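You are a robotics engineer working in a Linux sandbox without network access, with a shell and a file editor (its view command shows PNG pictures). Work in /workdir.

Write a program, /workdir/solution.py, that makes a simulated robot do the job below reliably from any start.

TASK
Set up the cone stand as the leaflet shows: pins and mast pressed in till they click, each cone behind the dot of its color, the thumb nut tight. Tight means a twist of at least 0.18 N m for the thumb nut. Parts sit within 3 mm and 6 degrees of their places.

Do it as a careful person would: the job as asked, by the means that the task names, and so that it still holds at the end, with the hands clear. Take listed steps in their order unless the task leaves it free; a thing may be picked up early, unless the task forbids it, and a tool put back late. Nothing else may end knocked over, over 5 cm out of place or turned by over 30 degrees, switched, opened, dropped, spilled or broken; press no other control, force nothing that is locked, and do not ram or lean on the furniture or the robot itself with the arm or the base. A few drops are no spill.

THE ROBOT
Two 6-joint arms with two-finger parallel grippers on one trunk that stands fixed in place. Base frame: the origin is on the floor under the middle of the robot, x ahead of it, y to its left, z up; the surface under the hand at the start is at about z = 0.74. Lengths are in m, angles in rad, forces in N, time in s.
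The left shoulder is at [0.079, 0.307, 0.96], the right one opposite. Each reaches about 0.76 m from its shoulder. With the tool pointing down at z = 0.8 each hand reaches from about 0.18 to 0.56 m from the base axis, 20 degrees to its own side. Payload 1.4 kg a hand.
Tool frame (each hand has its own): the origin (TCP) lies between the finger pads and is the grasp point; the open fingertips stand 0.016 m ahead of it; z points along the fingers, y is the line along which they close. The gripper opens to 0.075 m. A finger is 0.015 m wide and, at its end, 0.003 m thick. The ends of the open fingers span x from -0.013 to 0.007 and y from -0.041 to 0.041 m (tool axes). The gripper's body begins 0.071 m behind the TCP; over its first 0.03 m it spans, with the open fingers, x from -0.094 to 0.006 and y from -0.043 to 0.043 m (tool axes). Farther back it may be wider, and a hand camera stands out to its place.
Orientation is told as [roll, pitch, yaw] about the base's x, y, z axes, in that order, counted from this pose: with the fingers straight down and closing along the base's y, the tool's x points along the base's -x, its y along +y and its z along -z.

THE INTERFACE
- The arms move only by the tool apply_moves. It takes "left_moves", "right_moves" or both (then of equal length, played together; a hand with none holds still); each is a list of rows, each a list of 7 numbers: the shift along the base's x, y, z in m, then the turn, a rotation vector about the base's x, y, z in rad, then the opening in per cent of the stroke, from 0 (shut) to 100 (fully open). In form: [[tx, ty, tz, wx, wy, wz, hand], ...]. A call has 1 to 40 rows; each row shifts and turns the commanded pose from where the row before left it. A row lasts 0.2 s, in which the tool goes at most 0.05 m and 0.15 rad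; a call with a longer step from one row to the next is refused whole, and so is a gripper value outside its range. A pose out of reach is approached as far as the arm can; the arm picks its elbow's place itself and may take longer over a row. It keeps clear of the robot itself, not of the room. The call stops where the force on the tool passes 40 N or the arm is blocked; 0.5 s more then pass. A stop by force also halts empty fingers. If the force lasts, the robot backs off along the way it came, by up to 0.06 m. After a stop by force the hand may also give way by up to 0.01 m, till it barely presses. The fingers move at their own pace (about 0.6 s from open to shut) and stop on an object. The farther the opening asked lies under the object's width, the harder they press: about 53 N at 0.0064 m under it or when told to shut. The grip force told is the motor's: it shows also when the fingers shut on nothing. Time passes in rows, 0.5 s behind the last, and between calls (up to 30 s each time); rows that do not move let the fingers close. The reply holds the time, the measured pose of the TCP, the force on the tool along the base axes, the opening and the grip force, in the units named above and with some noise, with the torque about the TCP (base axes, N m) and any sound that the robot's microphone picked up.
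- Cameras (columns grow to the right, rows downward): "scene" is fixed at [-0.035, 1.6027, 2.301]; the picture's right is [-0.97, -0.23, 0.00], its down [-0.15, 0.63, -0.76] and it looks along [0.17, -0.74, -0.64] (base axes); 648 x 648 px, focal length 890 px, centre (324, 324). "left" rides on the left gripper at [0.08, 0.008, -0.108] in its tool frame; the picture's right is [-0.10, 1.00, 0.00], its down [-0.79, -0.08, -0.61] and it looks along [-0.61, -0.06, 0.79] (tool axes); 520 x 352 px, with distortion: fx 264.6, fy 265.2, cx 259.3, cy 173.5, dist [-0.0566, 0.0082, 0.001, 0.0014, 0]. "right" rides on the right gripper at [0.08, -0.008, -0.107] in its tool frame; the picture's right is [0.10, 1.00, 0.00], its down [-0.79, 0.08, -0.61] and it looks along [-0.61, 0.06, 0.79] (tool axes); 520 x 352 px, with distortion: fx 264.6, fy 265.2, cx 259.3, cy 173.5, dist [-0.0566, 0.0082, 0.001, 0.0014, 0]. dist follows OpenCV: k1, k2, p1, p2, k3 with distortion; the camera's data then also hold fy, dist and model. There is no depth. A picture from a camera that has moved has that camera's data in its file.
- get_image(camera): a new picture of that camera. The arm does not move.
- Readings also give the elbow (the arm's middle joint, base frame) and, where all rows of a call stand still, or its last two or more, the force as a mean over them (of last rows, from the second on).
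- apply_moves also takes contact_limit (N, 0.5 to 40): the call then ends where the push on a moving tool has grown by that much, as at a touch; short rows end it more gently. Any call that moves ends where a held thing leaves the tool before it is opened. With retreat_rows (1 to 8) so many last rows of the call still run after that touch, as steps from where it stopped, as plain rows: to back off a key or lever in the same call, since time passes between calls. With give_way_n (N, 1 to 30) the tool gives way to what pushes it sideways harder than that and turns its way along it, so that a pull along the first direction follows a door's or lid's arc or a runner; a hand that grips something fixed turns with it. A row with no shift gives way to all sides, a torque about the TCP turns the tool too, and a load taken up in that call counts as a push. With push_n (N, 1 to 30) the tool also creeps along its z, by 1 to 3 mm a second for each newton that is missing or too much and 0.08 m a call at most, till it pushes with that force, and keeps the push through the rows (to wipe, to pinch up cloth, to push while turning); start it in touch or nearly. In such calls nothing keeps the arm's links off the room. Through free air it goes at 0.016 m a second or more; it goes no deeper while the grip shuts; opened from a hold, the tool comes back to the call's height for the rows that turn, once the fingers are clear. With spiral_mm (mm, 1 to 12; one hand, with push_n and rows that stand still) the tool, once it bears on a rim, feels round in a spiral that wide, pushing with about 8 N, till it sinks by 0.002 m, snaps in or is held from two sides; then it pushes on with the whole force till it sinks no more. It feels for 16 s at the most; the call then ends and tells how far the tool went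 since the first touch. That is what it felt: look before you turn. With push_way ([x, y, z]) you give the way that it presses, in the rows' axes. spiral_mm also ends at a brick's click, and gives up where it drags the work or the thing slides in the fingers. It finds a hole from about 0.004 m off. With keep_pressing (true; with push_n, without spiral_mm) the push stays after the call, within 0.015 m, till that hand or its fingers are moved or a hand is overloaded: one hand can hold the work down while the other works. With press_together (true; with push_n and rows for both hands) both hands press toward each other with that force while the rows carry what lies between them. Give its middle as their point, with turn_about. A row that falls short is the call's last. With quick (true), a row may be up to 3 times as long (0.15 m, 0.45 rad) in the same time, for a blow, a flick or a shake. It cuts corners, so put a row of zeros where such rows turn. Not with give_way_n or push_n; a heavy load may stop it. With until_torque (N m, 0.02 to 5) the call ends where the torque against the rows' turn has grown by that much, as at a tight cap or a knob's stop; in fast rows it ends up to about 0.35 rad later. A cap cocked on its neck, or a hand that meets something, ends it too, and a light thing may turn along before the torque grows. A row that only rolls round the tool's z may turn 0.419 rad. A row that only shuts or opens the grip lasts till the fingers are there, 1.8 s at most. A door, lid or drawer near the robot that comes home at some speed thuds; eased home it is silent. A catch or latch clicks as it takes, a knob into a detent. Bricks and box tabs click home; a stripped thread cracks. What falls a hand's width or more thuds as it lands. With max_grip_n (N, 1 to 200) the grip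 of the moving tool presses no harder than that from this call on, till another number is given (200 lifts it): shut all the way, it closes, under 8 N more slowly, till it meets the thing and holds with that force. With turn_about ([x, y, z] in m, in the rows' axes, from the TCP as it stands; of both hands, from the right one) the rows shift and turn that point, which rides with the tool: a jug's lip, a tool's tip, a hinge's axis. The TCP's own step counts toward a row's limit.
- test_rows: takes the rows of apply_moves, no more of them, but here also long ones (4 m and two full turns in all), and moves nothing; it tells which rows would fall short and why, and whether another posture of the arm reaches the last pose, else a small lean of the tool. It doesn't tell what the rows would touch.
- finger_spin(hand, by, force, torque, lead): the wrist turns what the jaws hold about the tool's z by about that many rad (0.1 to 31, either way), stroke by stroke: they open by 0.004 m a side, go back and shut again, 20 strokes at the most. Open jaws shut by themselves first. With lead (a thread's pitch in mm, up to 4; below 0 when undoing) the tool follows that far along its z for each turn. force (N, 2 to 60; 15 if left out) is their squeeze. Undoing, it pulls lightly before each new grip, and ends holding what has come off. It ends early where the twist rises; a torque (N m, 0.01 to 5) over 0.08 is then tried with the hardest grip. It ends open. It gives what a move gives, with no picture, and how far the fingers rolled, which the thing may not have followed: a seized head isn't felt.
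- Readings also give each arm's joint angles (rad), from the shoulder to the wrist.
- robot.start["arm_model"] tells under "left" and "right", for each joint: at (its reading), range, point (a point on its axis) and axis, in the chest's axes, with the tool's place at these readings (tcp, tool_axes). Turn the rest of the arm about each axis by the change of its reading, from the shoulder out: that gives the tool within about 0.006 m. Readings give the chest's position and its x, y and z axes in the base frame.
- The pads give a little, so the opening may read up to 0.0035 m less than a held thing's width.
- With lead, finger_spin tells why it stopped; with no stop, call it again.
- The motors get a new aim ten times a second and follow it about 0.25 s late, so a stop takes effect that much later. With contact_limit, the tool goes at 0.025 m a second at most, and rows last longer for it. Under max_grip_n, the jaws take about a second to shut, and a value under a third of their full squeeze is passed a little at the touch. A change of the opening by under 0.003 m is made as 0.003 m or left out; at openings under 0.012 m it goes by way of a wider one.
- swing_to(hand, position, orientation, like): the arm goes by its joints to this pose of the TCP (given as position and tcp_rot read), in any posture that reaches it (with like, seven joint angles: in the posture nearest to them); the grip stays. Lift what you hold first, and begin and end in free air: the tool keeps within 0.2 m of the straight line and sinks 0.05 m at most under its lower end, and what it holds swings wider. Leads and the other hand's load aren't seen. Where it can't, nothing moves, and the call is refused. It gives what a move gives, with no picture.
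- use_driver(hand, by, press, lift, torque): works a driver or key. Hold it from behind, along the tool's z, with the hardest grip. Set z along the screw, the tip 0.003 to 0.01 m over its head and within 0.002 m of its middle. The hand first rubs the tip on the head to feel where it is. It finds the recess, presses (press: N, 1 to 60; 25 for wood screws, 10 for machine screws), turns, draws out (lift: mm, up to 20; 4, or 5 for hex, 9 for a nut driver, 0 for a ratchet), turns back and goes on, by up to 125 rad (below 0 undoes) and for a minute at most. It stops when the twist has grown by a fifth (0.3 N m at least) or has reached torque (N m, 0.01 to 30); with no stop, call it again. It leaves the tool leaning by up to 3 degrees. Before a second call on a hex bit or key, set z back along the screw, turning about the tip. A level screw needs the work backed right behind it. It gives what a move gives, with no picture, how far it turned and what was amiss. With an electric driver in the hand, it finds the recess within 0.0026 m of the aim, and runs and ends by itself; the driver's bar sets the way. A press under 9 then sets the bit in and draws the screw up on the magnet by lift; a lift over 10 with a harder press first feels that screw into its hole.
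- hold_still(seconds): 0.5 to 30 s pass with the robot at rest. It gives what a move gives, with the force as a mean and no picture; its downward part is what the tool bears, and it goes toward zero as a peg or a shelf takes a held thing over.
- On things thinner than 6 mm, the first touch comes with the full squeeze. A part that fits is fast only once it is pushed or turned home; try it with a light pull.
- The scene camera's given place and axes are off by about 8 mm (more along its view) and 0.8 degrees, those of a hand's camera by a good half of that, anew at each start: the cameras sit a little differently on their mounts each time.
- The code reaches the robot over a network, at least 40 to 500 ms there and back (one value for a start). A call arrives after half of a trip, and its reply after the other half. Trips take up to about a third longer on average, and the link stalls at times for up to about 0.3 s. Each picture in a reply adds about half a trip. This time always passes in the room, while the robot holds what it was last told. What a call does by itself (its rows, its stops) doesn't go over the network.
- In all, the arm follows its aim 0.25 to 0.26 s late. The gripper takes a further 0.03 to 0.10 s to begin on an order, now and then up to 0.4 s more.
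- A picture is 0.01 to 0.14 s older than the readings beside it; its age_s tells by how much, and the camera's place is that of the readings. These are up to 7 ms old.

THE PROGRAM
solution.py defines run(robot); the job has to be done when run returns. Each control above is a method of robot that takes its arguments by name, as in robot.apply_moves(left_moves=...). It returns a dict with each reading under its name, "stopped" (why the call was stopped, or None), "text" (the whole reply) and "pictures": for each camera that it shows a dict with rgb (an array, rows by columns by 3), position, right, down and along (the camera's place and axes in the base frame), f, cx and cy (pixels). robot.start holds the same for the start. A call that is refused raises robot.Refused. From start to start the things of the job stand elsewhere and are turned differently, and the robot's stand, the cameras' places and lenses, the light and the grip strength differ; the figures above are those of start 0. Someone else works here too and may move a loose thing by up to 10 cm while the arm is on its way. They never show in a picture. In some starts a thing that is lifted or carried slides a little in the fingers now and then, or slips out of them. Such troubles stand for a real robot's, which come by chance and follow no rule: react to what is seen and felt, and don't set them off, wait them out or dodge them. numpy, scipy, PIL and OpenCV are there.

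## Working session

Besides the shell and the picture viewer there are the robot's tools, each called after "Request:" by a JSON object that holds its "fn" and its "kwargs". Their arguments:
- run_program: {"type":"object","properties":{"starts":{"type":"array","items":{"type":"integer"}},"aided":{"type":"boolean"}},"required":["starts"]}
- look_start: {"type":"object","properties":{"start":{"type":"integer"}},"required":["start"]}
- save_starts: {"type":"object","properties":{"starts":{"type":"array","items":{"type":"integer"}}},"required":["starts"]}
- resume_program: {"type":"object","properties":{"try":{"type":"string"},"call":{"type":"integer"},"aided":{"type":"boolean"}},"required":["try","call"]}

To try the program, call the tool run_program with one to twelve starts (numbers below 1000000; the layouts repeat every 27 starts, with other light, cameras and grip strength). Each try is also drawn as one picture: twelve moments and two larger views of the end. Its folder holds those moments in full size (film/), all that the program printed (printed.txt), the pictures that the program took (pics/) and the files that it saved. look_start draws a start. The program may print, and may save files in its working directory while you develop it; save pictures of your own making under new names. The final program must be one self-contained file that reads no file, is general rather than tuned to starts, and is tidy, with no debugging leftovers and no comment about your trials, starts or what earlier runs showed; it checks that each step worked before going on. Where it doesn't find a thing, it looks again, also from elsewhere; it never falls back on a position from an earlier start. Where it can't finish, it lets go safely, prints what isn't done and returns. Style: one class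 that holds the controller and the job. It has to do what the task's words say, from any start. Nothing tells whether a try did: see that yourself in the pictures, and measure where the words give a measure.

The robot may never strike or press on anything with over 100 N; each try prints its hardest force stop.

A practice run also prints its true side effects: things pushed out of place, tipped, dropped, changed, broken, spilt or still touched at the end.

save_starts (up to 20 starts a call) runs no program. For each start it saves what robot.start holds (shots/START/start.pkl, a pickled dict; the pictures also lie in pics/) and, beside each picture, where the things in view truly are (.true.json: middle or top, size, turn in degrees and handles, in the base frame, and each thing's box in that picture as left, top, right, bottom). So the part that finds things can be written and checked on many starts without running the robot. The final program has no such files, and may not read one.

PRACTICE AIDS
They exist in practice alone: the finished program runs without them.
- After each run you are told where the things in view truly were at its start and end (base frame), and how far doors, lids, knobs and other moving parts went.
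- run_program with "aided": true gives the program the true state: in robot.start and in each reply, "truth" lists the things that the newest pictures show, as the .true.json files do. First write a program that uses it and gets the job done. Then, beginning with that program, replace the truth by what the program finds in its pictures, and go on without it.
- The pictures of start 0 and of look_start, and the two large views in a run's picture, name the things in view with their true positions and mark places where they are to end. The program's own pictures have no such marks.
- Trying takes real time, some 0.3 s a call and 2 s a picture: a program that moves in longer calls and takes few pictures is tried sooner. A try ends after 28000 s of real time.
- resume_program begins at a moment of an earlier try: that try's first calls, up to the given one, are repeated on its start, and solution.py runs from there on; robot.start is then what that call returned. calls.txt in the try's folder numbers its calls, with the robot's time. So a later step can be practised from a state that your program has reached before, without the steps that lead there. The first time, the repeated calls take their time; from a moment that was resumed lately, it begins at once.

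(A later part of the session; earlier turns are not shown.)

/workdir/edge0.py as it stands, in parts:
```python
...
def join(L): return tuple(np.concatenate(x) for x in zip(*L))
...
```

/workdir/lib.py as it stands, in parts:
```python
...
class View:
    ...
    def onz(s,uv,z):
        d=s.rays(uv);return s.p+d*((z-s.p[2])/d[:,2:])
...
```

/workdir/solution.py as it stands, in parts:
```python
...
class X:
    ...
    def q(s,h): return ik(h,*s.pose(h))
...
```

```bash
cd /workdir; mkdir -p src
cat > src/a_geo.py <<'E'
"""Sets up the cone stand: pins, holders, cones, mast, guide bar and thumb nut.

The arms' readings are off by millimetres and degrees, so the hand cameras do the measuring.
Each camera is first tied to its fingers, then both arms are calibrated on the stand's base, and
every part is found by fitting its outline to the edges in a picture.  Poses are 4 x 4 matrices.
"""
import math
from types import SimpleNamespace as Record

import cv2
import numpy as np
from scipy.spatial.transform import Rotation

MM = 0.001
DEG = math.pi / 180
UP = np.array([0.0, 0.0, 1.0])
TABLE = 0.74

# ------------------------------------------------------------------------------------ poses


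def turn(vector):
    """Rotation matrix of a rotation vector."""
    return cv2.Rodrigues(np.asarray(vector, float))[0]


def turn_of(matrix):
    """Rotation vector of a rotation matrix."""
    return Rotation.from_matrix(matrix[:3, :3]).as_rotvec()


def pose(position=(0, 0, 0), rotation=np.eye(3)):
    result = np.eye(4)
    result[:3, :3], result[:3, 3] = rotation, position
    return result


def shift(x=0.0, y=0.0, z=0.0):
    return pose((x, y, z))


def spin(angle):
    return pose(rotation=turn(UP * angle))


def nudge(step):
    """Pose of a six-vector: a shift and a rotation vector."""
    return pose(step[:3], turn(step[3:]))


def gap(start, end):
    """The six-vector that leads from one pose to another, in the first one's axes."""
    between = inverse(start) @ end
    return np.r_[between[:3, 3], turn_of(between)]


def inverse(frame):
    return pose(-frame[:3, 3] @ frame[:3, :3], frame[:3, :3].T)


def carry(frame, points):
    return np.asarray(points) @ frame[:3, :3].T + frame[:3, 3]


def place_of(frame):
    return frame[:3, 3]


def heading(frame):
    return math.atan2(frame[1, 0], frame[0, 0])


def tilt_of(frame):
    return math.acos(min(1.0, frame[2, 2]))


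def wrap(angle, period=2 * math.pi):
    return (angle + period / 2) % period - period / 2


def norm(vectors):
    return np.linalg.norm(vectors, axis=-1)


def unit(vectors):
    return vectors / (norm(vectors)[..., None] + 1e-12)


def skew(v):
    return np.array([[0, -v[2], v[1]], [v[2], 0, -v[0]], [-v[1], v[0], 0]])


def transport(frame):
    """Matrix that turns a six-vector in a frame's axes into one in its parent's axes."""
    rotation = frame[:3, :3]
    return np.block([[rotation, skew(frame[:3, 3]) @ rotation], [np.zeros((3, 3)), rotation]])


def spread(*sigmas):
    return np.diag(np.square(sigmas))


FINGERS_DOWN = np.diag([-1.0, 1.0, -1.0])


def hand_pose(position, yaw, lean):
    """Tool pose that faces along yaw, with the fingers leaning forward from straight down."""
    return pose(position, turn(UP * yaw) @ turn([0, -lean, 0]) @ FINGERS_DOWN)


# -------------------------------------------------------------------------------------- arm

SHOULDER_OUT, UPPER_ARM, FOREARM, WRIST = 0.02, 0.264, (0.245, 0.06), 0.074
WRIST_TO_TOOL = np.array([0.044, 0.0, 0.1663])
TOOL_AXES = np.array([[0, 0, 1.0], [0, 1, 0], [-1, 0, 0]])
JOINT_LOW = np.array([-2.0, -1.535, 0.035, -1.535, 0.035, -2.059])
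JOINT_HIGH = np.array([2.0, 2.059, 3.054, 1.535, 3.106, 2.059])
JOINT_SLACK = np.array([5, 14, 11, 11, 9, 8]) * 1e-3   # lag of each joint through friction
ARM_ERRORS = np.r_[[0.03] * 6, [0.002] * 3, [0.004] * 3, [0.04] * 3]


def shoulder(side):
    """Where the first joint's axis is; side is 1 for the right arm and -1 for the left."""
    return np.array([0.06, -0.3 * side, 0.96])


def forward(side, q):
    """Tool pose, joint places and joint axes for six joint angles."""
    first = turn((0, 0, side * q[0]))
    upper = first @ turn((0, q[1], 0))
    fore = upper @ turn((0, q[2] - math.pi / 2, 0))
    wrist = fore @ turn((0, q[3], 0))
    swung = wrist @ turn((0, 0, side * (math.pi / 2 - q[4])))
    tool = swung @ turn((side * q[5], 0, 0)) @ TOOL_AXES
    places = np.cumsum([shoulder(side), SHOULDER_OUT * first[:, 0], UPPER_ARM * upper[:, 2],
                        fore @ (FOREARM[0], 0, FOREARM[1]), WRIST * wrist[:, 0], 0 * UP], axis=0)
    axes = np.array([side * UP, *[first[:, 1]] * 3, -side * wrist[:, 2], side * swung[:, 0]])
    return pose(places[5] + tool @ WRIST_TO_TOOL, tool), places, axes


def backward(side, tool):
    """Joint angles for a tool pose, or None if it is too far."""
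    wrist = carry(tool, -WRIST_TO_TOOL) - shoulder(side)
    swing = math.atan2(wrist[1], wrist[0])
    m = turn((0, 0, -swing)) @ tool[:3, :3] @ TOOL_AXES.T
    pitch = math.atan2(-m[2, 0], m[0, 0])
    out = math.hypot(wrist[0], wrist[1]) - SHOULDER_OUT - WRIST * math.cos(pitch)
    up = wrist[2] + WRIST * math.sin(pitch)
    fore = math.hypot(*FOREARM)
    cosine = (out * out + up * up - UPPER_ARM ** 2 - fore ** 2) / (2 * UPPER_ARM * fore)
    if abs(cosine) > 1:
        return None
    bend = math.acos(cosine)
    q2 = math.atan2(out, up) - math.atan2(fore * math.sin(bend), UPPER_ARM + fore * cosine)
    q3 = bend + math.atan2(FOREARM[1], FOREARM[0])
    return np.array([side * swing, q2, q3, pitch - q2 - q3 + math.pi / 2,
                     math.pi / 2 - side * math.asin(max(-1.0, min(1.0, m[1, 0]))),
                     side * math.atan2(-m[1, 2], m[1, 1])])


def joint_room(q):
    """How far the joints are from their ends and the elbow from being stretched."""
    if q is None:
        return -1.0
    return min((q - JOINT_LOW).min(), (JOINT_HIGH - q).min(), (q[2] - 0.4) / 3)


def weight_torques(q):
    """Rough torque of the arm's own weight on the shoulder, elbow and wrist."""
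    fore = q[1] + q[2] - math.pi / 2
    wrist = 1.6 * math.cos(fore + q[3])
    elbow = wrist + 4.5 * math.cos(fore - 0.24)
    return np.array([elbow + 7.6 * math.sin(q[1]), elbow, wrist])


def joint_errors(errors, q):
    """True minus read joint angles.  errors: six offsets, three sags, the tool's six-vector."""
    return errors[:6] + np.r_[0, errors[6:9] * weight_torques(q), 0, 0]


def true_tool(side, errors, q):
    return forward(side, q + joint_errors(errors, q))[0] @ nudge(errors[9:])


def read_joints(side, errors, tool):
    """The joint readings at which the tool truly has this pose, or None."""
    true = backward(side, tool @ inverse(nudge(errors[9:])))
    if true is None:
        return None
    return true - joint_errors(errors, true - errors[:6])


# -------------------------------------------------------------------------------- clearance

def hand_balls(opening):
    """Balls (x, y, z, radius) in the tool frame that fill the fingers, gripper and camera."""
    finger = [(4, 1.5, 13, 3), (-4, 1.5, 13, 3), (3, 3, 0, 4), (-12, 3, 0, 4), (2, 5, -15, 6),
              (-25, 5, -15, 6), (-2, 9, -35, 10), (-22, 9, -35, 10), (-40, 7, -35, 8),
              (-6, 14, -58, 15), (-32, 14, -58, 15), (-58, 12, -58, 14)]
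    balls = [(x, s * (y + opening / MM / 2), z, r) for x, y, z, r in finger for s in (-1, 1)]
    balls += [(x, y, -85, 20) for x in (-12, -44, -76) for y in (-28, 0, 28)]
    balls += [(-44, 0, -125, 35), (-44, 0, -165, 38), (-95, 0, -165, 35)]
    balls += [(x, 0, -118, 9) for x in (0, 20, 40, 60)] + [(88, 0, -118, 19)]
    return np.array(balls) * MM


def block(frame, half_x, half_y, radius, low, high):
    """An upright obstacle with a rounded rectangle as its footprint."""
    return [*frame[:2, 3], heading(frame), half_x, half_y, radius, low, high]


def clearance(balls, blocks):
    """Least distance from any of the balls to any of the blocks."""
    x, y, yaw, half_x, half_y, radius, low, high = np.asarray(blocks).T
    dx, dy, z = balls[:, :1] - x, balls[:, 1:2] - y, balls[:, 2:3]
    along = np.maximum(abs(dx * np.cos(yaw) + dy * np.sin(yaw)) - half_x, 0)
    across = np.maximum(abs(dy * np.cos(yaw) - dx * np.sin(yaw)) - half_y, 0)
    beside, above = np.hypot(along, across) - radius, np.maximum(low - z, z - high)
    outside = np.hypot(np.maximum(beside, 0), np.maximum(above, 0))
    return (outside + np.minimum(np.maximum(beside, above), 0) - balls[:, 3:]).min()

E
cat > src/b_vis.py <<'E'

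# --------------------------------------------------------------------------------- pictures

def make_shot(picture, camera):
    """A picture with its lens, the camera's pose and the layers that the edge search uses."""
    rgb = np.ascontiguousarray(picture['rgb'])
    smooth = cv2.GaussianBlur(rgb.astype(np.float32), (0, 0), 0.8)
    logs = cv2.GaussianBlur(np.log(smooth + 15), (0, 0), 1.0)
    return Record(rgb=rgb, smooth=smooth, camera=camera, hidden=np.zeros(rgb.shape[:2], np.uint8),
                  slope_u=cv2.Sobel(logs, -1, 1, 0) / 8, slope_v=cv2.Sobel(logs, -1, 0, 1) / 8,
                  focal=np.array([picture['f'], picture.get('fy', picture['f'])]),
                  centre=np.array([picture['cx'], picture['cy']]),
                  lens=np.array(picture.get('dist', np.zeros(5)), float))


def project(shot, points):
    """Pixels of points; those far outside the view all land outside the picture."""
    local = carry(inverse(shot.camera), points)
    flat = np.clip(local[..., :2] / np.maximum(local[..., 2:], 1e-3), -1.6, 1.6)
    x, y = flat[..., 0], flat[..., 1]
    k1, k2, p1, p2, k3 = shot.lens
    r = x * x + y * y
    gain = 1 + r * (k1 + r * (k2 + r * k3))
    bent = np.stack([x * gain + 2 * p1 * x * y + p2 * (r + 2 * x * x),
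                     y * gain + 2 * p2 * x * y + p1 * (r + 2 * y * y)], -1)
    return bent * shot.focal + shot.centre


def rays(shot, pixels):
    matrix = np.array([[shot.focal[0], 0, shot.centre[0]], [0, shot.focal[1], shot.centre[1]],
                       [0, 0, 1]])
    flat = cv2.undistortPoints(np.reshape(pixels, (-1, 1, 2)).astype(float), matrix, shot.lens)
    return np.c_[flat[:, 0], np.ones(len(flat))] @ shot.camera[:3, :3].T


def on_level(shot, pixels, height):
    """Where the rays of pixels meet a level plane."""
    way, eye = rays(shot, pixels), place_of(shot.camera)
    return eye + way * (height - eye[2]) / np.minimum(way[:, 2:], -1e-3)


def sample(layer, pixels):
    grid = np.float32(pixels).reshape(-1, pixels.shape[-2], 2)
    values = cv2.remap(layer, grid, None, cv2.INTER_LINEAR)
    return values.reshape(pixels.shape[:-1] + layer.shape[2:])


def in_view(shot, pixels, hidden=None):
    hidden = shot.hidden if hidden is None else hidden
    size = np.array(hidden.shape[::-1])
    index = np.clip(np.round(pixels), 0, size - 1).astype(int)
    inside = ((pixels > 3) & (pixels < size - 4)).all(-1)
    return inside & (hidden[index[..., 1], index[..., 0]] == 0)


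def cover(mask, shot, points, border=2):
    """Marks the convex hull of points in a mask."""
    hull = cv2.convexHull(np.int32(np.round(project(shot, points))))
    cv2.fillConvexPoly(mask, hull, 1)
    cv2.polylines(mask, [hull], True, 1, 2 * border + 1)


# An outline is an array of rows (point, tangent, shade).  Seen from the camera, it runs
# counterclockwise round what it bounds; shade is 1 where that is darker than its surround,
# -1 where it is lighter and 0 where it may be either.

def line(start, end, count, shade=0):
    start, end = np.array(start, float), np.array(end, float)
    steps = (np.arange(count)[:, None] + 1) / (count + 1)
    return np.c_[start + steps * (end - start), np.tile([*unit(end - start), shade], (count, 1))]


def arc(centre, radius, count, shade=0, middle=0.0, half=math.pi):
    angles = middle + half * (2 * np.arange(count) + 1 - count) / count
    out = np.c_[np.cos(angles), np.sin(angles), np.zeros(count)]
    return np.c_[centre + radius * out, np.cross(UP, out), np.full(count, shade)]


def frame_lines(centre, half_x, half_y, counts, shade=0):
    corners = centre + np.array([[1, -1, 0], [1, 1, 0], [-1, 1, 0], [-1, -1, 0]]) * (half_x, half_y, 0)
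    return np.vstack([line(corners[i], corners[(i + 1) % 4], counts[i % 2], shade) for i in range(4)])


def trace(shot, frame, outline):
    """Points, pixels, outward normals and shades of an outline at a pose."""
    rows = outline(carry(inverse(frame), place_of(shot.camera)))
    points = carry(frame, rows[:, :3])
    pixels = project(shot, points)
    along = unit(project(shot, points + 1e-4 * rows[:, 3:6] @ frame[:3, :3].T) - pixels)
    return points, pixels, np.c_[-along[:, 1], along[:, 0]], rows[:, 6]


def edge_strength(shot, pixels, normals, shades):
    """0 to 1: how clearly an edge of the right direction and shade lies at each pixel."""
    du, dv = sample(shot.slope_u, pixels), sample(shot.slope_v, pixels)
    across = du * normals[:, :1] + dv * normals[:, 1:]
    along = dv * normals[:, :1] - du * normals[:, 1:]
    right_way = across.sum(-1) * shades >= 0
    return np.clip((norm(across) - 0.7 * norm(along)) * right_way / 0.08, 0, 1)


def best_shift(shot, frame, outline, offsets, hidden=None):
    """The pose, among those shifted by the offsets, whose outline lies best on edges."""
    points, _, normals, shades = trace(shot, frame, outline)
    pixels = project(shot, points + offsets[:, None])
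    seen = in_view(shot, pixels, hidden)
    scores = (edge_strength(shot, pixels, normals, shades) * seen).sum(1)
    scores = scores / (0.7 * seen.sum(1) + 0.3 * seen.sum(1).max() + 1)
    return pose(offsets[scores.argmax()]) @ frame, scores.max()


def grid(step, *reaches):
    axes = [np.arange(-round(reach / step), round(reach / step) + 1) * step for reach in reaches]
    return np.stack(np.meshgrid(*axes), -1).reshape(-1, len(reaches))


def find_edges(shot, pixels, normals, shades, reach):
    """Offset along each normal of the strongest edge within reach, and its contrast."""
    steps = np.arange(-reach - 1, reach + 1.01, 0.5)
    profile = sample(shot.smooth, pixels[:, None] + steps[:, None] * normals[:, None])
    rise = profile[:, 2:] - profile[:, :-2]
    height = norm(rise) * (rise.sum(-1) * shades[:, None] >= 0)
    steps = steps[1:-1]
    peak = (height[:, 1:-1] >= height[:, :-2]) & (height[:, 1:-1] >= height[:, 2:])
    best = (peak * height[:, 1:-1] / (1 + (steps[1:-1] / reach) ** 2)).argmax(1)
    rows = np.arange(len(pixels))
    before, top, after = height[rows, best], height[rows, best + 1], height[rows, best + 2]
    offsets = steps[best + 1] + 0.25 * (before - after) / np.minimum(before - 2 * top + after, -1e-6)
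    found = peak[rows, best]
    return np.where(found, offsets, 0), found * top / (profile[rows, best + 2].mean(-1) + 15)


def fit_outline(shots, outline, start, prior, doubt, reaches=(4, 3, 2, 2)):
    """Moves a pose till its outline lies on the edges in the (shot, hidden mask) pairs.

    prior and doubt are what was known before: a pose and a covariance in that pose's axes.
    Returns the pose, its covariance, and the number and the share of points that found an edge.
    """
    frame, known = start, np.linalg.inv(doubt)
    for reach in reaches:
        marks = []
        for shot, hidden in shots:
            points, pixels, normals, shades = trace(shot, frame, outline)
            offsets, contrast = find_edges(shot, pixels, normals, shades, reach)
            seen = in_view(shot, pixels, hidden)
            marks.append((shot, carry(inverse(frame), points)[seen], normals[seen],
                          (pixels + offsets[:, None] * normals)[seen], contrast[seen]))

        def misses(at):
            return np.concatenate([((project(shot, carry(at, local)) - goal) * normals).sum(1)
                                   for shot, local, normals, goal, _ in marks])

        trust = np.clip((np.concatenate([mark[4] for mark in marks]) - 0.03) / 0.12, 0, 1)
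        for _ in range(3):
            miss = misses(frame)
            slopes = np.array([misses(frame @ nudge(1e-5 * axis)) - miss for axis in np.eye(6)]) / 1e-5
            weights = trust / (1 + (3 * miss / reach) ** 2) ** 2 / 0.6 ** 2
            information = known + (slopes * weights) @ slopes.T
            pull = (slopes * weights) @ miss + known @ gap(prior, frame)
            frame = frame @ nudge(-np.linalg.solve(information, pull))
    hits = int(((abs(misses(frame)) < 0.8) & (trust > 0.15)).sum())
    return Record(frame=frame, doubt=np.linalg.inv(information), hits=hits,
                  share=hits / max(len(trust), 1))


# ---------------------------------------------------------------------------------- gripper

# The open fingers' outline as the left camera sees it (mm, tool frame); the right is its mirror.
FINGER_CORNERS = np.array([
    (7.5, -66.3, -63.7), (7.0, -45.0, -11.6), (7.0, -40.2, 15.8), (6.0, -37.9, 16.3),
    (-6.0, -37.4, 15.0), (-60.5, -39.7, -52.4), (-67.2, 41.2, -46.7), (-6.0, 37.4, 14.3),
    (5.6, 37.9, 16.9), (6.9, 40.2, 16.1), (7.2, 45.0, -11.9), (7.2, 62.4, -53.4),
    (8.5, 2.8, -64.3), (7.9, 27.5, -63.9)]) * MM
FINGER_EDGES = [(0, 1, 10), (1, 2, 6), (2, 3, 2), (3, 4, 3), (4, 5, 14), (6, 7, 14), (7, 8, 3),
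                (8, 9, 2), (9, 10, 6), (10, 11, 10), (12, 13, 6)]
STROKE = 0.075


def finger_outline(side):
    corners = FINGER_CORNERS * (1, -side, 1)
    rows = np.vstack([line(corners[a], corners[b], count, 1) for a, b, count in FINGER_EDGES])
    rows[:, 3:6] *= side
    return lambda eye: rows


def gripper_pieces(opening):
    """Corners of convex pieces that together fill the gripper, in the tool frame."""
    tip = [(7, 0, 16.5), (7, 3, 16.5), (-6, 0, 15.5), (-6, 3, 15.5)]
    knee = [(7.5, 0, -12), (7.5, 8, -12), (-30, 0, -12), (-30, 5, -12)]
    root = [(8, 2, -53), (8, 28, -53), (8, 2, -75), (8, 30, -75), (-75, 2, -60), (-75, 30, -75)]
    pieces = [(np.array(piece) * MM + (0, opening / 2, 0)) * (1, s, 1)
              for piece in (tip + knee, knee + root) for s in (-1, 1)]
    wide = max(0.05, opening / 2 + 0.03)
    return pieces + [np.array([(x, y, z) for x in (0.009, -0.09) for y in (-wide, wide)
                               for z in (-0.062, -0.1)])]


# ------------------------------------------------------------------------------------- base
# Its frame lies on the table under its middle; x points away from the row of dots.

BASE_HALF = (0.066, 0.146)
BASE_TOP, SOCKET_TOP = 0.021, 0.045
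SLOTS = np.array([1.5, 0.5, -0.5, -1.5]) * 0.072
HOLES = np.array([(-0.016, y, BASE_TOP) for y in SLOTS])
DOTS = np.array([(-0.056, y, BASE_TOP) for y in SLOTS])
SOCKET = np.array([0.043, 0.0, SOCKET_TOP])
BASE_EDGES = np.vstack([arc(hole, 4 * MM, 16, 1) for hole in HOLES]
                       + [arc(dot, 5.9 * MM, 20, 1) for dot in DOTS]
                       + [frame_lines(SOCKET, 6.3 * MM, 6.3 * MM, (5, 5), 1),
                          frame_lines(SOCKET, 14.9 * MM, 14.9 * MM, (6, 6)),
                          frame_lines(UP * BASE_TOP, *BASE_HALF, (30, 14))])
# Colours as shares of red, green and blue against the base's cream.
COLOURS = {'yellow': (0.50, 0.38, 0.12), 'green': (0.23, 0.47, 0.30),
           'red': (0.62, 0.17, 0.21), 'blue': (0.16, 0.29, 0.55), 'dark': (0.35, 0.33, 0.32)}


def base_outline(eye):
    return BASE_EDGES


def base_marks(shot):
    """Small spots on a light ground: their pixels, places and colour names."""
    low = shot.smooth.min(2)
    marks = []
    for size in (15, 41):
        kernel = cv2.getStructuringElement(cv2.MORPH_RECT, (size, size))
        ground = cv2.morphologyEx(shot.smooth, cv2.MORPH_CLOSE, kernel)
        spots = np.uint8((low < 0.68 * ground.min(2)) & (shot.hidden == 0))
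        count, labels, stats, middles = cv2.connectedComponentsWithStats(spots)
        for index in range(1, count):
            left, top, width, height, area = stats[index]
            if area < 6 or max(width, height) > 1.3 * size or area < 0.5 * width * height:
                continue
            place = on_level(shot, middles[index], TABLE + BASE_TOP)[0]
            depth = carry(inverse(shot.camera), place)[2]
            if not 4 * MM < max(width, height) * depth / shot.focal[0] < 22 * MM:
                continue
            u, v = np.round(middles[index]).astype(int)
            tint = (shot.smooth[v, u] + 3) / (ground[v, u] + 3)
            name = min(COLOURS, key=lambda key: norm(tint / tint.sum() - COLOURS[key]))
            if all(norm(mark.pixel - middles[index]) > 3 for mark in marks):
                marks.append(Record(pixel=middles[index], place=place, colour=name))
    return marks


def find_base(shot, colours=None):
    """The base's rough pose and its dots' colours from left to right, or None.

    With the colours known, two dots are enough; without them all four have to show.
    """
    marks = base_marks(shot)
    dots = [mark for mark in marks if mark.colour != 'dark']
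    if len(dots) < 2:
        return None
    places = np.array([complex(*mark.place[:2]) for mark in marks])
    model = np.array([complex(*point[:2]) for point in (*DOTS, *HOLES)])
    best = None
    for one in dots:
        for other in dots:
            slots = (0, 3) if colours is None else [colours.index(m.colour) for m in (one, other)]
            if slots[0] >= slots[1]:
                continue
            start, end = complex(*one.place[:2]), complex(*other.place[:2])
            factor = (end - start) / (model[slots[1]] - model[slots[0]])
            if not 0.8 < abs(factor) < 1.25 or abs(np.angle(factor)) > 60 * DEG:
                continue
            apart = abs((start + factor * (model - model[slots[0]]))[:, None] - places)
            match = [marks[row.argmin()] if row.min() < 8 * MM else None for row in apart]
            names = [mark and mark.colour for mark in match[:4]]
            if colours is None and set(names) != set(COLOURS) - {'dark'}:
                continue
            names = colours or names
            pairs = [(point, mark.pixel) for point, mark, name
                     in zip((*DOTS, *HOLES), match, names + ['dark'] * 4) if mark and mark.colour == name]
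            if best is None or len(pairs) > len(best[0]):
                middle = start - factor * model[slots[0]]
                best = pairs, shift(middle.real, middle.imag, TABLE) @ spin(np.angle(factor)), names
    if best is None:
        return None
    pairs, start, names = best
    points, pixels = map(np.array, zip(*pairs))
    frame, known = start, np.linalg.inv(spread(0.05, 0.05, 0.01, 0.04, 0.04, 0.3))
    for _ in range(6):
        miss = (project(shot, carry(frame, points)) - pixels).ravel()
        slopes = np.array([(project(shot, carry(frame @ nudge(1e-5 * axis), points)) - pixels).ravel()
                           - miss for axis in np.eye(6)]) / 1e-5
        frame = frame @ nudge(-np.linalg.solve(known + slopes @ slopes.T,
                                               slopes @ miss + known @ gap(start, frame)))
    return Record(frame=frame, colours=names, marks=len(pairs))

E
cat > t7.py <<'E'
import pickle,time
exec(open('src/a_geo.py').read()+open('src/b_vis.py').read())
np.set_printoptions(precision=1,suppress=True,linewidth=190)
for run in('003_start4','004_start6','004_start11'):
    L=pickle.load(open(f'runs/{run}/log.pkl','rb'));o=[]
    for i,(n,r) in enumerate(L):
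        if not n.startswith('get'): continue
        (h,pc),=r['pictures'].items()
        if h=='scene': continue
        side=1 if h=='right' else -1
        cam=pose(pc['position'],Rotation.from_matrix(np.c_[pc['right'],pc['down'],pc['along']]).as_matrix())
        tool=pose(r[h+'_position'],Rotation.from_euler('xyz',r[h+'_tcp_rot']).as_matrix()@FINGERS_DOWN)
        t0=time.time();s=make_shot(pc,cam)
        if r[h+'_opening']>.074:
            f,sc=best_shift(s,tool,finger_outline(side),grid(.001,.012,.012,.012))
            ft=fit_outline([(s,None)],finger_outline(side),f,f,spread(*[.005]*3,*[.006]*3));tool=ft.frame
            for pcs in gripper_pieces(r[h+'_opening']): cover(s.hidden,s,carry(tool,pcs))
        b=find_base(s);b2=find_base(s,['yellow','green','red','blue'])
        if b2: fb=fit_outline([(s,None)],base_outline,b2.frame,b2.frame,spread(*[.01]*3,*[.05]*3))
        o.append(f"{h[0]} {(inverse(cam)@tool)[:3,3]*1000} {ft.share:.2f} {b and b.marks} {b2 and (b2.marks,fb.hits,round(fb.share,2))} {time.time()-t0:.1f}")
    for k in range(0,len(o),3): print(' | '.join(o[k:k+3]))
E
python3 t7.py
```

```text
r [ -0.3   2.8 137.7] 0.91 7 (7, 245, 0.98) 0.6 | r [ -0.3   2.7 137.8] 0.91 8 (8, 258, 0.99) 0.4 | r [ -0.3   2.8 137.8] 0.92 None (7, 208, 0.93) 0.4
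r [ -0.3   2.8 137.8] 0.89 None (7, 227, 0.97) 0.4 | r [ -0.2   2.8 137.8] 0.86 None (4, 162, 0.96) 0.4 | r [ -0.3   2.8 137.7] 0.91 None (5, 165, 0.97) 0.4
r [ -0.3   2.7 137.8] 0.91 None (6, 145, 1.0) 0.4 | r [ -0.2   2.8 137.7] 0.92 None None 0.4 | r [ -0.3   2.8 137.8] 0.92 8 (8, 258, 0.98) 0.4
r [ -0.3   2.8 137.7] 0.92 None None 0.4 | r [ -0.3   2.8 137.7] 0.91 None (6, 187, 0.97) 0.5 | r [ -0.2   2.7 137.8] 0.93 None None 0.5
r [ -0.3   2.8 138.3] 0.91 None None 0.4 | r [ -0.3   2.7 138.5] 0.88 None None 0.4 | r [ -0.3   2.7 137.8] 0.92 None (2, 28, 0.22) 0.4
r [ -0.3   2.7 137.8] 0.92 None None 0.4 | l [ -3.2  -1.3 131.8] 0.92 8 (8, 248, 0.98) 0.4 | l [ -3.2  -1.3 131.7] 0.91 8 (8, 221, 1.0) 0.5
l [ -3.2  -1.2 131.8] 0.91 None (5, 173, 0.96) 0.4 | l [ -3.2  -1.3 131.7] 0.95 None (7, 173, 1.0) 0.5 | l [ -3.2  -1.3 131.7] 0.89 7 (7, 244, 0.98) 0.4
l [ -3.2  -1.3 131.8] 0.88 None (5, 172, 0.95) 0.4 | l [ -3.2  -1.3 131.7] 0.93 None (4, 138, 0.96) 0.4 | l [ -3.2  -1.3 131.7] 0.93 None None 0.4
l [ -3.2  -1.3 131.7] 0.93 None None 0.4 | l [ -3.2  -1.3 131.8] 0.92 None None 0.4 | l [ -3.2  -1.3 131.7] 0.92 None None 0.4
l [ -3.2  -1.4 131.8] 0.87 None (4, 84, 0.98) 0.4 | l [ -3.2  -1.3 131.8] 0.92 None None 0.5
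l [ -1.   -2.2 134.7] 0.86 8 (8, 262, 0.98) 0.5 | l [  0.6  -1.7 133.5] 0.86 8 (8, 265, 0.96) 0.1 | l [  0.5  -1.9 133.5] 0.86 8 (8, 258, 0.93) 0.1
l [  0.5  -1.9 133.5] 0.86 8 (8, 243, 0.88) 0.1 | l [  0.4  -1.8 133.6] 0.86 8 (8, 253, 0.92) 0.1 | l [ -1.   -2.2 135. ] 0.88 8 (8, 264, 0.99) 0.4
l [ -1.   -2.2 134.9] 0.89 8 (8, 259, 0.98) 0.4 | l [ -1.   -2.2 135. ] 0.89 None (6, 222, 0.98) 0.4 | l [ -1.   -2.2 134.9] 0.92 8 (8, 262, 0.98) 0.4
l [ -1.   -2.2 134.9] 0.87 8 (8, 256, 0.98) 0.4 | l [ -1.   -2.2 134.9] 0.86 8 (8, 263, 0.97) 0.4 | l [ -1.   -2.2 135. ] 0.89 8 (8, 255, 0.92) 0.4
l [ -1.   -2.1 134.9] 0.87 7 (7, 244, 0.96) 0.4 | l [ -1.   -2.2 134.9] 0.88 7 (7, 241, 0.99) 0.5 | l [ -1.   -2.2 135. ] 0.87 8 (8, 242, 0.98) 0.4
l [ -1.   -2.2 135. ] 0.89 None (5, 191, 0.96) 0.4 | l [ -1.   -2.2 135. ] 0.87 None (5, 197, 0.95) 0.4 | l [ -1.   -2.2 134.9] 0.91 8 (8, 256, 0.98) 0.4
l [ -1.   -2.2 135. ] 0.91 8 (8, 260, 0.98) 0.4 | l [ -1.   -2.1 134.9] 0.91 8 (8, 245, 0.98) 0.4 | l [ -1.   -2.1 134.9] 0.88 None (5, 199, 0.96) 0.4
l [ -1.   -2.2 134.9] 0.91 None (6, 194, 0.97) 0.4 | r [ -0.4  -1.5 134.4] 0.88 8 (8, 260, 0.98) 0.4 | r [ -0.   -2.4 135.1] 0.88 8 (8, 264, 0.96) 0.1
r [ -0.3  -2.4 135.1] 0.88 8 (8, 263, 0.95) 0.1 | r [ -0.2  -2.3 135.2] 0.88 8 (8, 248, 0.9) 0.1 | r [ -0.1  -2.3 135. ] 0.88 8 (8, 227, 0.82) 0.1
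r [ -0.4  -1.5 134.6] 0.89 8 (8, 260, 0.98) 0.5 | r [ -0.4  -1.5 134.7] 0.83 8 (8, 219, 0.95) 0.4 | r [ -0.4  -1.5 134.6] 0.87 7 (7, 238, 0.98) 0.4
r [ -0.4  -1.5 134.6] 0.92 6 (6, 220, 0.98) 0.4 | r [ -0.4  -1.5 134.6] 0.87 None (6, 211, 0.97) 0.4 | r [ -0.4  -1.5 134.6] 0.82 None (6, 261, 0.95) 0.4
r [ -0.4  -1.5 134.6] 0.88 7 (7, 233, 0.99) 0.5 | r [ -0.4  -1.5 134.6] 0.86 None (4, 191, 0.96) 0.4 | r [ -0.4  -1.5 134.6] 0.86 None (7, 206, 1.0) 0.4
r [ -0.4  -1.4 134.6] 0.89 None (4, 204, 0.93) 0.4 | r [ -0.4  -1.5 134.6] 0.89 8 (8, 248, 0.98) 0.4 | r [ -0.4  -1.5 134.6] 0.86 None (7, 220, 0.96) 0.4
r [ -0.5  -1.5 134.7] 0.83 None (7, 218, 0.97) 0.5 | r [ -0.4  -1.5 134.5] 0.88 8 (8, 248, 0.98) 0.4 | r [ -0.4  -1.5 134.6] 0.86 None (5, 248, 0.92) 0.4
r [ -0.4  -1.5 134.6] 0.88 8 (8, 247, 0.98) 0.4 | r [ -0.5  -1.5 134.7] 0.84 None (6, 250, 0.98) 0.4 | l [ -1.   -2.2 135. ] 0.82 None (4, 149, 0.94) 0.4
l [ -1.   -2.2 135. ] 0.82 None (4, 150, 0.94) 0.5
l [ -4.7   0.1 145.2] 0.88 8 (8, 247, 0.98) 0.5 | l [  0.8  -2.2 134. ] 0.88 7 (7, 242, 0.88) 0.1 | l [  0.6  -2.2 133.9] 0.88 8 (8, 252, 0.91) 0.1
l [  0.4  -2.2 134.1] 0.88 7 (7, 219, 0.79) 0.1 | l [  0.4  -2.2 134.2] 0.88 8 (8, 225, 0.82) 0.1 | l [ -4.8   0.1 145.6] 0.89 8 (8, 247, 0.97) 0.4
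l [ -4.8   0.1 145.5] 0.78 None None 0.4 | l [ -4.8   0.  145.6] 0.92 None (6, 194, 0.97) 0.4 | l [ -4.8   0.  145.6] 0.91 8 (8, 247, 0.99) 0.4
l [ -4.8   0.1 145.5] 0.84 None None 0.4 | l [ -4.7   0.  145.6] 0.91 7 (7, 226, 1.0) 0.4 | l [ -4.8   0.  145.7] 0.92 8 (8, 216, 0.98) 0.5
l [ -4.8   0.  145.6] 0.89 7 (7, 215, 0.97) 0.4 | l [ -4.7   0.2 145.6] 0.82 None None 0.4 | l [ -4.8   0.  145.6] 0.92 None (7, 214, 0.99) 0.4
l [ -4.8   0.  145.7] 0.87 8 (8, 252, 0.98) 0.4 | l [ -4.8   0.  145.6] 0.89 8 (8, 221, 1.0) 0.5 | l [ -4.8   0.  145.6] 0.91 8 (8, 199, 0.99) 0.4
l [ -4.8   0.  145.6] 0.92 None (6, 202, 0.98) 0.4 | l [ -4.7   0.  145.6] 0.89 None None 0.4 | l [ -4.8   0.  145.6] 0.92 7 (7, 240, 0.98) 0.4
l [ -4.8  -0.  145.8] 0.86 8 (8, 211, 0.95) 0.4 | r [ -1.4  -5.7 132.4] 0.92 8 (8, 253, 0.98) 0.4 | r [ -0.   -2.7 134.9] 0.92 8 (8, 257, 0.93) 0.1
r [ -0.1  -2.7 134.8] 0.92 6 (6, 239, 0.87) 0.1 | r [ -0.5  -2.5 135.1] 0.92 8 (8, 249, 0.9) 0.1 | r [ -0.4  -2.5 135.1] 0.92 8 (8, 226, 0.82) 0.1
r [ -1.4  -5.7 132.6] 0.91 8 (8, 249, 0.98) 0.5 | r [ -1.4  -5.7 132.7] 0.86 8 (8, 194, 0.99) 0.5 | r [ -1.4  -5.7 132.6] 0.88 None (7, 230, 0.98) 0.5
r [ -1.4  -5.7 132.7] 0.88 None (5, 174, 0.97) 0.6 | r [ -1.4  -5.7 132.6] 0.91 None (5, 170, 0.97) 0.4 | r [ -1.4  -5.6 132.6] 0.84 None (7, 238, 0.98) 0.5
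r [ -1.4  -5.7 132.6] 0.86 None (6, 221, 0.98) 0.4 | r [ -1.4  -5.7 132.6] 0.84 8 (8, 222, 1.0) 0.4 | r [ -1.4  -5.7 132.6] 0.88 None (6, 194, 0.97) 0.5
r [ -1.4  -5.7 132.6] 0.80 8 (8, 261, 0.98) 0.4 | r [ -1.4  -5.7 132.6] 0.83 None (6, 208, 0.98) 0.4 | r [ -1.4  -5.7 132.6] 0.88 None (6, 207, 0.98) 0.5
r [ -1.4  -5.7 132.6] 0.89 8 (8, 225, 0.99) 0.4 | r [ -1.4  -5.7 132.7] 0.87 None (5, 181, 0.99) 0.5 | r [ -1.4  -5.7 132.6] 0.84 8 (8, 238, 1.0) 0.5
r [ -1.4  -5.7 132.6] 0.89 6 (6, 192, 0.98) 0.5 | r [ -1.4  -5.7 132.6] 0.88 7 (7, 221, 0.99) 0.5 | l [ -4.8   0.  145.6] 0.76 None (4, 200, 0.95) 0.5
l [ -4.8   0.  145.6] 0.76 None (4, 203, 0.97) 0.6
```

```bash
cd /workdir; cat > t8.py <<'E'
from lib import *
import pickle
np.set_printoptions(precision=3,suppress=True)
V={s:View(pickle.load(open(f'shots/{s}/start.pkl','rb'))['pictures']['scene']) for s in range(7)}
def tri(obs):
    A=0;b=0
    for s,uv in obs:
        d=V[s].rays([uv])[0];d/=np.linalg.norm(d);M=np.eye(3)-np.outer(d,d);A=A+M;b=b+M@V[s].p
    return np.linalg.solve(A,b)
print('FL',tri([(1,(35,197)),(4,(372,410)),(6,(464,480)),(0,(356,487))]),'FR',tri([(1,(368,516)),(2,(399,592)),(5,(501,507))]),'BR',tri([(1,(272,628)),(5,(399,587))]),'FLb',tri([(4,(372,440)),(6,(464,512)),(0,(356,505))]))
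for s,a,b in((1,(352,144),(502,266)),(3,(290,268),(478,384)),(4,(100,328),(212,195)),(6,(152,372),(282,258)),(2,(305,290),(420,376)),(0,(178,383),(265,295))): print(s,V[s].onz([a,b],.745))
print('table edge',V[1].onz([(60,133),(570,622)],.74),V[4].onz([(312,640),(390,330)],.74))
for z in(.9,.95,1.0): print(z,V[1].onz([(418,5),(610,158)],z),V[4].onz([(135,48)],z),V[6].onz([(42,210),(212,118)],z))
E
python3 t8.py
cat > src/d_ctl.py <<'E'

# ------------------------------------------------------------------------------- controller

TRUNK = [block(shift(0.015), 0.115, 0.38, 0.0, 0.80, 0.905), block(shift(-0.04), 0, 0, 0.07, 0.9, 1.6)]
ROW_SHIFT, ROW_TURN = 0.04, 0.13
DITHER = JOINT_SLACK * (1, 1, -1, 1, 1, 1)


class ConeStand:
    """Controls both arms and puts the stand together.  A step that fails raises RuntimeError."""

    def __init__(self, robot):
        self.robot = robot
        self.state = np.zeros(33)     # the errors of both arms, then the base's x, y and yaw
        self.doubt = spread(*ARM_ERRORS, *ARM_ERRORS, 1, 1, 1)
        self.hands = [Record(name=name, side=side, span=slice(15 * k, 15 * k + 15), order=100.0,
                             load=None, mount=None, grip_limit=None)
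                      for k, (name, side) in enumerate((('left', -1), ('right', 1)))]
        self.take_readings(robot.start)
        for hand in self.hands:
            hand.aim = hand.read
            hand.mount = inverse(hand.read) @ self.given_camera(robot.start['pictures'][hand.name])
        self.colours = None           # of the base's dots from left to right, once it is found
        self.parts = []
        self.fixtures = []

    # ---- readings and commands

    def take_readings(self, reply):
        for hand in self.hands:
            rotation = Rotation.from_euler('xyz', reply[hand.name + '_tcp_rot']).as_matrix()
            hand.read = pose(reply[hand.name + '_position'], rotation @ FINGERS_DOWN)
            hand.q = np.delete(reply[hand.name + '_joint angles'], 2)
            hand.opening = reply[hand.name + '_opening']
            hand.force = np.array(reply[hand.name + '_ft_force'])
            hand.torque = np.array(reply[hand.name + '_ft_torque'])

    @staticmethod
    def given_camera(picture):
        axes = np.c_[picture['right'], picture['down'], picture['along']]
        return pose(picture['position'], Rotation.from_matrix(axes).as_matrix())

    @property
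    def base(self):
        return shift(*self.state[30:32], TABLE) @ spin(self.state[32])

    def other(self, hand):
        return self.hands[hand is self.hands[0]]

    def tool(self, hand, q=None):
        """The tool's true pose, now or at given joint readings."""
        return true_tool(hand.side, self.state[hand.span], hand.q if q is None else q)

    def joints(self, hand, tool):
        return read_joints(hand.side, self.state[hand.span], tool)

    def joints_for(self, hand, tool):
        q = self.joints(hand, tool)
        if joint_room(q) < 0:
            raise RuntimeError(f'a pose is out of the {hand.name} arm\'s reach')
        return q

    def send(self, hand, path, orders=None, **options):
        """Commands one row for each set of joint angles, and returns the last reply."""
        for first in range(0, len(path), 40):
            rows, aim = [], hand.aim
            for k, q in enumerate(path[first:first + 40], first):
                goal = forward(hand.side, q)[0]
                hand.order = hand.order if orders is None else orders[k]
                rows.append([*(place_of(goal) - place_of(aim)).tolist(),
                             *turn_of(goal @ inverse(aim)).tolist(), float(hand.order)])
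                aim = goal
            reply = self.apply(hand, rows, aim, **options)
            if reply['stopped'] or reply['short']:
                break
        return reply

    def apply(self, hand, rows, aim, **options):
        """Plays rows.  After a stop or a push the robot's aim is taken to be where the tool is."""
        reply = dict(self.robot.apply_moves(**{hand.name + '_moves': rows}, **options))
        self.take_readings(reply)
        reply['short'] = 'out of reach' in reply['text']
        hand.aim = hand.read if reply['stopped'] or reply['short'] or 'push_n' in options else aim
        return reply

    def stay(self, hand, rows=1, **options):
        return self.apply(hand, [[0.0] * 6 + [float(hand.order)]] * rows, hand.aim, **options)

    def open_to(self, hand, width):
        hand.order = 100 * min(1.0, width / STROKE)
        self.stay(hand)

    def shut(self, hand, force):
        hand.order = 0.0
        self.stay(hand, 3, max_grip_n=force)

    def aimed_joints(self, hand):
        q = backward(hand.side, hand.aim)
        return hand.q if q is None else q

    def leg(self, hand, start, end, pace=1.0):
        """Joint angles, one set a row, along a straight line in joint space."""
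        frames = [forward(hand.side, q)[0] for q in np.linspace(start, end, 9)]
        steps = np.array([gap(a, b) for a, b in zip(frames, frames[1:])])
        rows = 8 * max(norm(steps[:, :3]).max() / ROW_SHIFT, norm(steps[:, 3:]).max() / ROW_TURN)
        return list(np.linspace(start, end, int(rows / pace) + 2)[1:])

    @staticmethod
    def dither(q):
        """A fading shake of the command, which frees the joints from their friction."""
        return [q + DITHER * size * (-1) ** k for k, size in enumerate(np.linspace(1.7, 0.5, 10))] + [q]

    def run_path(self, hand, path, settle=False):
        reply = self.send(hand, path + (self.dither(path[-1]) if settle else []))
        if reply['stopped'] or reply['short']:
            raise RuntimeError(f'the {hand.name} arm was stopped: {reply["stopped"] or "out of reach"}')
        if settle:
            offset = gap(hand.aim, hand.read)
            hand.aim = hand.aim @ nudge(offset * (0.8 if norm(offset[:3]) > 2 * MM else 0.4))

    def straight(self, hand, start, end, step):
        """Joint angles along a straight line of the tool, led ahead by the joints' lag."""
        move, twist = place_of(end) - place_of(start), turn_of(end @ inverse(start))
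        count = int(max(norm(move) / step, norm(twist) / (3 * step))) + 1
        path = np.array([self.joints_for(hand, pose(place_of(start) + share * move,
                                                    turn(share * twist) @ start[:3, :3]))
                         for share in np.linspace(0, 1, count + 1)])
        lead = JOINT_SLACK * np.clip((path[1:] - path[0]) / 0.004, -1, 1)
        return list(path[1:] + 0.85 * lead), path[-1]

    def slide(self, hand, goal, step=0.01, settle=False, start=None):
        """Moves the tool straight to a pose in free air."""
        path, end = self.straight(hand, self.tool(hand) if start is None else start, goal, step)
        self.run_path(hand, path + [end] * settle, settle)

    def adjust(self, hand, goal):
        """Brings the tool exactly to a pose close by."""
        self.run_path(hand, self.leg(hand, self.aimed_joints(hand), self.joints_for(hand, goal), 0.4), True)

    # ---- paths

    def obstacles(self, hand=None, without=()):
        blocks = TRUNK + [block(shift(0.6), 0.45, 1.2, 0.0, 0.6, TABLE)] + self.fixtures
        if self.colours:
            blocks += [block(self.base, *BASE_HALF, 0.0, TABLE, TABLE + BASE_TOP),
                       block(self.base @ pose(SOCKET), 0.015, 0.015, 0.0, TABLE, TABLE + SOCKET_TOP)]
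        for part in self.parts:
            if part.frame is not None and part.holder is None and not any(part is p for p in without):
                blocks += part_blocks(part)
        if hand is not None:
            other = self.other(hand)
            blocks += [block(shift(x, y), 0, 0, radius + 0.01, z - radius, z + radius)
                       for x, y, z, radius in self.balls(other, other.q)[::3]]
        return np.array(blocks)

    def balls(self, hand, q, opening=None, load=True):
        """Balls that fill the hand, its load and the forearm."""
        errors = self.state[hand.span]
        flange, places, _ = forward(hand.side, q + joint_errors(errors, q))
        own = hand_balls(hand.opening if opening is None else opening)
        if load and hand.load is not None:
            held = part_balls(hand.load)
            own = np.vstack([own, np.c_[carry(hand.load.grip, held[:, :3]), held[:, 3]]])
        arm = np.c_[np.linspace(places[2], places[3], 5), np.full(5, 0.045)]
        return np.vstack([np.c_[carry(flange @ nudge(errors[9:]), own[:, :3]), own[:, 3]], arm])

    def route(self, hand, goal):
        """Joint-space corners of a path that keeps clear of all known things."""
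        start, blocks = self.aimed_joints(hand), self.obstacles(hand)
        ends = [(self.balls(hand, q), clearance(self.balls(hand, q), blocks)) for q in (start, goal)]

        def travelled(a, b):
            return norm(a[:, :3] - b[:, :3]).max()

        def clear(a, b):
            count = int(travelled(self.balls(hand, a), self.balls(hand, b)) / 0.015) + 2
            for share in sorted(np.linspace(0, 1, count), key=lambda s: abs(s - 0.5)):
                balls = self.balls(hand, a + share * (b - a))
                need = min(0.025, *[room - 0.002 + 0.1 * travelled(balls, end) for end, room in ends])
                if clearance(balls, blocks) < need:
                    return False
            return True

        def ways_out(q):
            tool = self.tool(hand, q)
            outward = unit((place_of(tool) - shoulder(hand.side)) * (1, 1, 0))
            corners = [self.joints(hand, pose(place_of(tool) + up * UP - back * outward,
                                              turn(lean * np.cross(outward, UP)) @ tool[:3, :3]))
                       for up in (0.04, 0.09, 0.15, 0.22) for back in (-0.06, 0.0, 0.05, 0.12)
                       for lean in (0.0, 0.4)]
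            return [q] + [c for c in corners if joint_room(c) > 0.03 and clear(q, c)]

        if clear(start, goal):
            return [goal]
        pairs = [(a, b) for ups in [ways_out(goal)] for a in ways_out(start) for b in ups]
        for a, b in sorted(pairs, key=lambda p: norm(p[0] - start) + norm(p[1] - p[0]) + norm(goal - p[1])):
            if clear(a, b):
                return [q for q in (a, b) if q is not start and q is not goal] + [goal]
        raise RuntimeError(f'no clear path for the {hand.name} arm')

    def travel(self, hand, goal, settle=False):
        corners = [self.aimed_joints(hand)] + self.route(hand, self.joints_for(hand, goal))
        path = []
        for a, b in zip(corners, corners[1:]):
            path += self.leg(hand, a, b, 0.8 if hand.load else 1.0) + [b]
        self.run_path(hand, path, settle)

    def park(self, hand):
        rest = hand_pose((0.24, -0.45 * hand.side, 1.03), -0.6 * hand.side, 20 * DEG)
        if norm(place_of(self.tool(hand)) - place_of(rest)) > 0.04:
            self.travel(hand, rest)

    # ---- cameras and calibration

    def look(self, hand):
        """A picture of a hand's camera, with the gripper marked as hiding what is behind it."""
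        picture = self.robot.get_image(camera=hand.name)['pictures'][hand.name]
        shot = make_shot(picture, self.tool(hand) @ hand.mount)
        shot.hand, shot.q, shot.opening = hand, hand.q, hand.opening
        self.mark_gripper(shot)
        return shot

    def mark_gripper(self, shot):
        shot.camera = self.tool(shot.hand, shot.q) @ shot.hand.mount
        shot.hidden[:] = 0
        for piece in gripper_pieces(shot.opening):
            cover(shot.hidden, shot, carry(self.tool(shot.hand, shot.q), piece))

    def tie_camera(self, shot):
        """Finds the open fingers in a picture and so the camera's place on the hand."""
        hand, outline = shot.hand, finger_outline(shot.hand.side)
        nothing = np.zeros_like(shot.hidden)
        start, _ = best_shift(shot, self.tool(hand, shot.q), outline, grid(MM, 0.015, 0.015, 0.015), nothing)
        fit = fit_outline([(shot, nothing)], outline, start, start, spread(*[0.005] * 3, *[0.006] * 3))
        if fit.share < 0.7:
            return False
        hand.mount = inverse(fit.frame) @ shot.camera
        self.mark_gripper(shot)
        return True

    def masked(self, shot, subject=None):
        """The shot's mask with all known parts added that may hide the subject (None: the base)."""
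        hidden, eye = shot.hidden.copy(), place_of(shot.camera)
        for part in self.parts:
            if part.frame is None or part is subject:
                continue
            frame = self.tool(part.holder) @ part.grip if part.holder else part.frame
            corners = carry(frame, part_hull(part))
            nearer = subject is None or part.holder or (
                not subject.holder and norm(corners - eye).min() < norm(place_of(subject.frame) - eye)
                and norm(place_of(frame)[:2] - eye[:2]) < norm(place_of(subject.frame)[:2] - eye[:2]))
            if nearer and carry(inverse(shot.camera), corners)[:, 2].min() > 0.01:
                cover(hidden, shot, corners, 3)
        return hidden

    def see_base(self, shot):
        """The base's pose as this picture shows it, or None.  It also improves the calibration."""
        views, fit = [(shot, self.masked(shot))], None
        if self.colours:
            start, _ = best_shift(shot, self.base, base_outline, grid(MM, 0.008, 0.008, 0), views[0][1])
            fit = fit_outline(views, base_outline, start, start, spread(0.004, 0.004, 0.002, 0.006, 0.006, 0.02))
        if fit is None or fit.share < 0.75 or fit.hits < 60:
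            found = find_base(shot, self.colours)
            if found is None:
                return None
            if self.colours is None:
                self.state[30:] = *found.frame[:2, 3], heading(found.frame)
            fit = fit_outline(views, base_outline, found.frame, found.frame, spread(*[0.008] * 3, *[0.03] * 3))
            if fit.share < 0.65 or fit.hits < 60:
                return None
            self.colours = found.colours
        seen = inverse(shot.camera) @ fit.frame
        self.learn(shot, seen, fit.doubt)
        self.mark_gripper(shot)
        return shot.camera @ seen

    def learn(self, shot, seen, noise):
        """Kalman update of the arm's errors and the base's place from one sight of the base."""
        hand = shot.hand

        def miss(state):
            camera = true_tool(hand.side, state[hand.span], shot.q) @ hand.mount
            return gap(seen, inverse(camera) @ shift(*state[30:32], TABLE) @ spin(state[32]))

        lever = transport(inverse(hand.mount @ seen))
        noise = 3 * noise + lever @ spread(*[0.7 * MM] * 3, *[0.003] * 3) @ lever.T
        for drift in (0.1 * MM, 0.05):
            doubt = self.doubt + spread(*[0] * 30, drift, drift, 5 * drift)
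            state = self.state
            for _ in range(3):
                off = miss(state)
                slopes = np.array([miss(state + 1e-5 * axis) - off for axis in np.eye(33)]).T / 1e-5
                surprise = off + slopes @ (self.state - state)
                weight = np.linalg.inv(slopes @ doubt @ slopes.T + noise)
                gain = doubt @ slopes.T @ weight
                state = self.state - gain @ surprise
            if surprise @ weight @ surprise < 25:
                self.state, self.doubt = state, doubt - gain @ slopes @ doubt
                return

E
cat > mk.sh <<'E'
#!/bin/bash
cd /workdir; cat src/[a-z]_*.py "$@" > solution.py; python3 -m py_compile solution.py
E
chmod +x mk.sh
```

```text
FL [0.166 0.426 0.845] FR [ 0.178 -0.471  0.914] BR [-0.008 -0.477  0.973] FLb [0.161 0.478 0.852]
1 [[ 0.704  0.084  0.745]
 [ 0.718 -0.328  0.745]]
3 [[ 0.482  0.132  0.745]
 [ 0.557 -0.262  0.745]]
4 [[ 0.643  0.263  0.745]
 [ 0.607 -0.144  0.745]]
6 [[ 0.633  0.248  0.745]
 [ 0.499 -0.092  0.745]]
2 [[ 0.567  0.277  0.745]
 [ 0.569 -0.081  0.745]]
0 [[ 0.688  0.111  0.745]
 [ 0.573 -0.283  0.745]]
table edge [[ 0.289  0.567  0.74 ]
 [ 0.28  -0.866  0.74 ]] [[0.176 0.688 0.74 ]
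 [0.2   0.144 0.74 ]]
0.9 [[ 0.941  0.138  0.9  ]
 [ 0.946 -0.332  0.9  ]] [[ 0.856 -0.399  0.9  ]] [[ 0.877  0.054  0.9  ]
 [ 0.71  -0.371  0.9  ]]
0.95 [[ 0.904  0.117  0.95 ]
 [ 0.909 -0.329  0.95 ]] [[ 0.803 -0.297  0.95 ]] [[ 0.818  0.131  0.95 ]
 [ 0.667 -0.254  0.95 ]]
1.0 [[ 0.867  0.095  1.   ]
 [ 0.872 -0.326  1.   ]] [[ 0.749 -0.194  1.   ]] [[ 0.759  0.207  1.   ]
 [ 0.624 -0.137  1.   ]]
```

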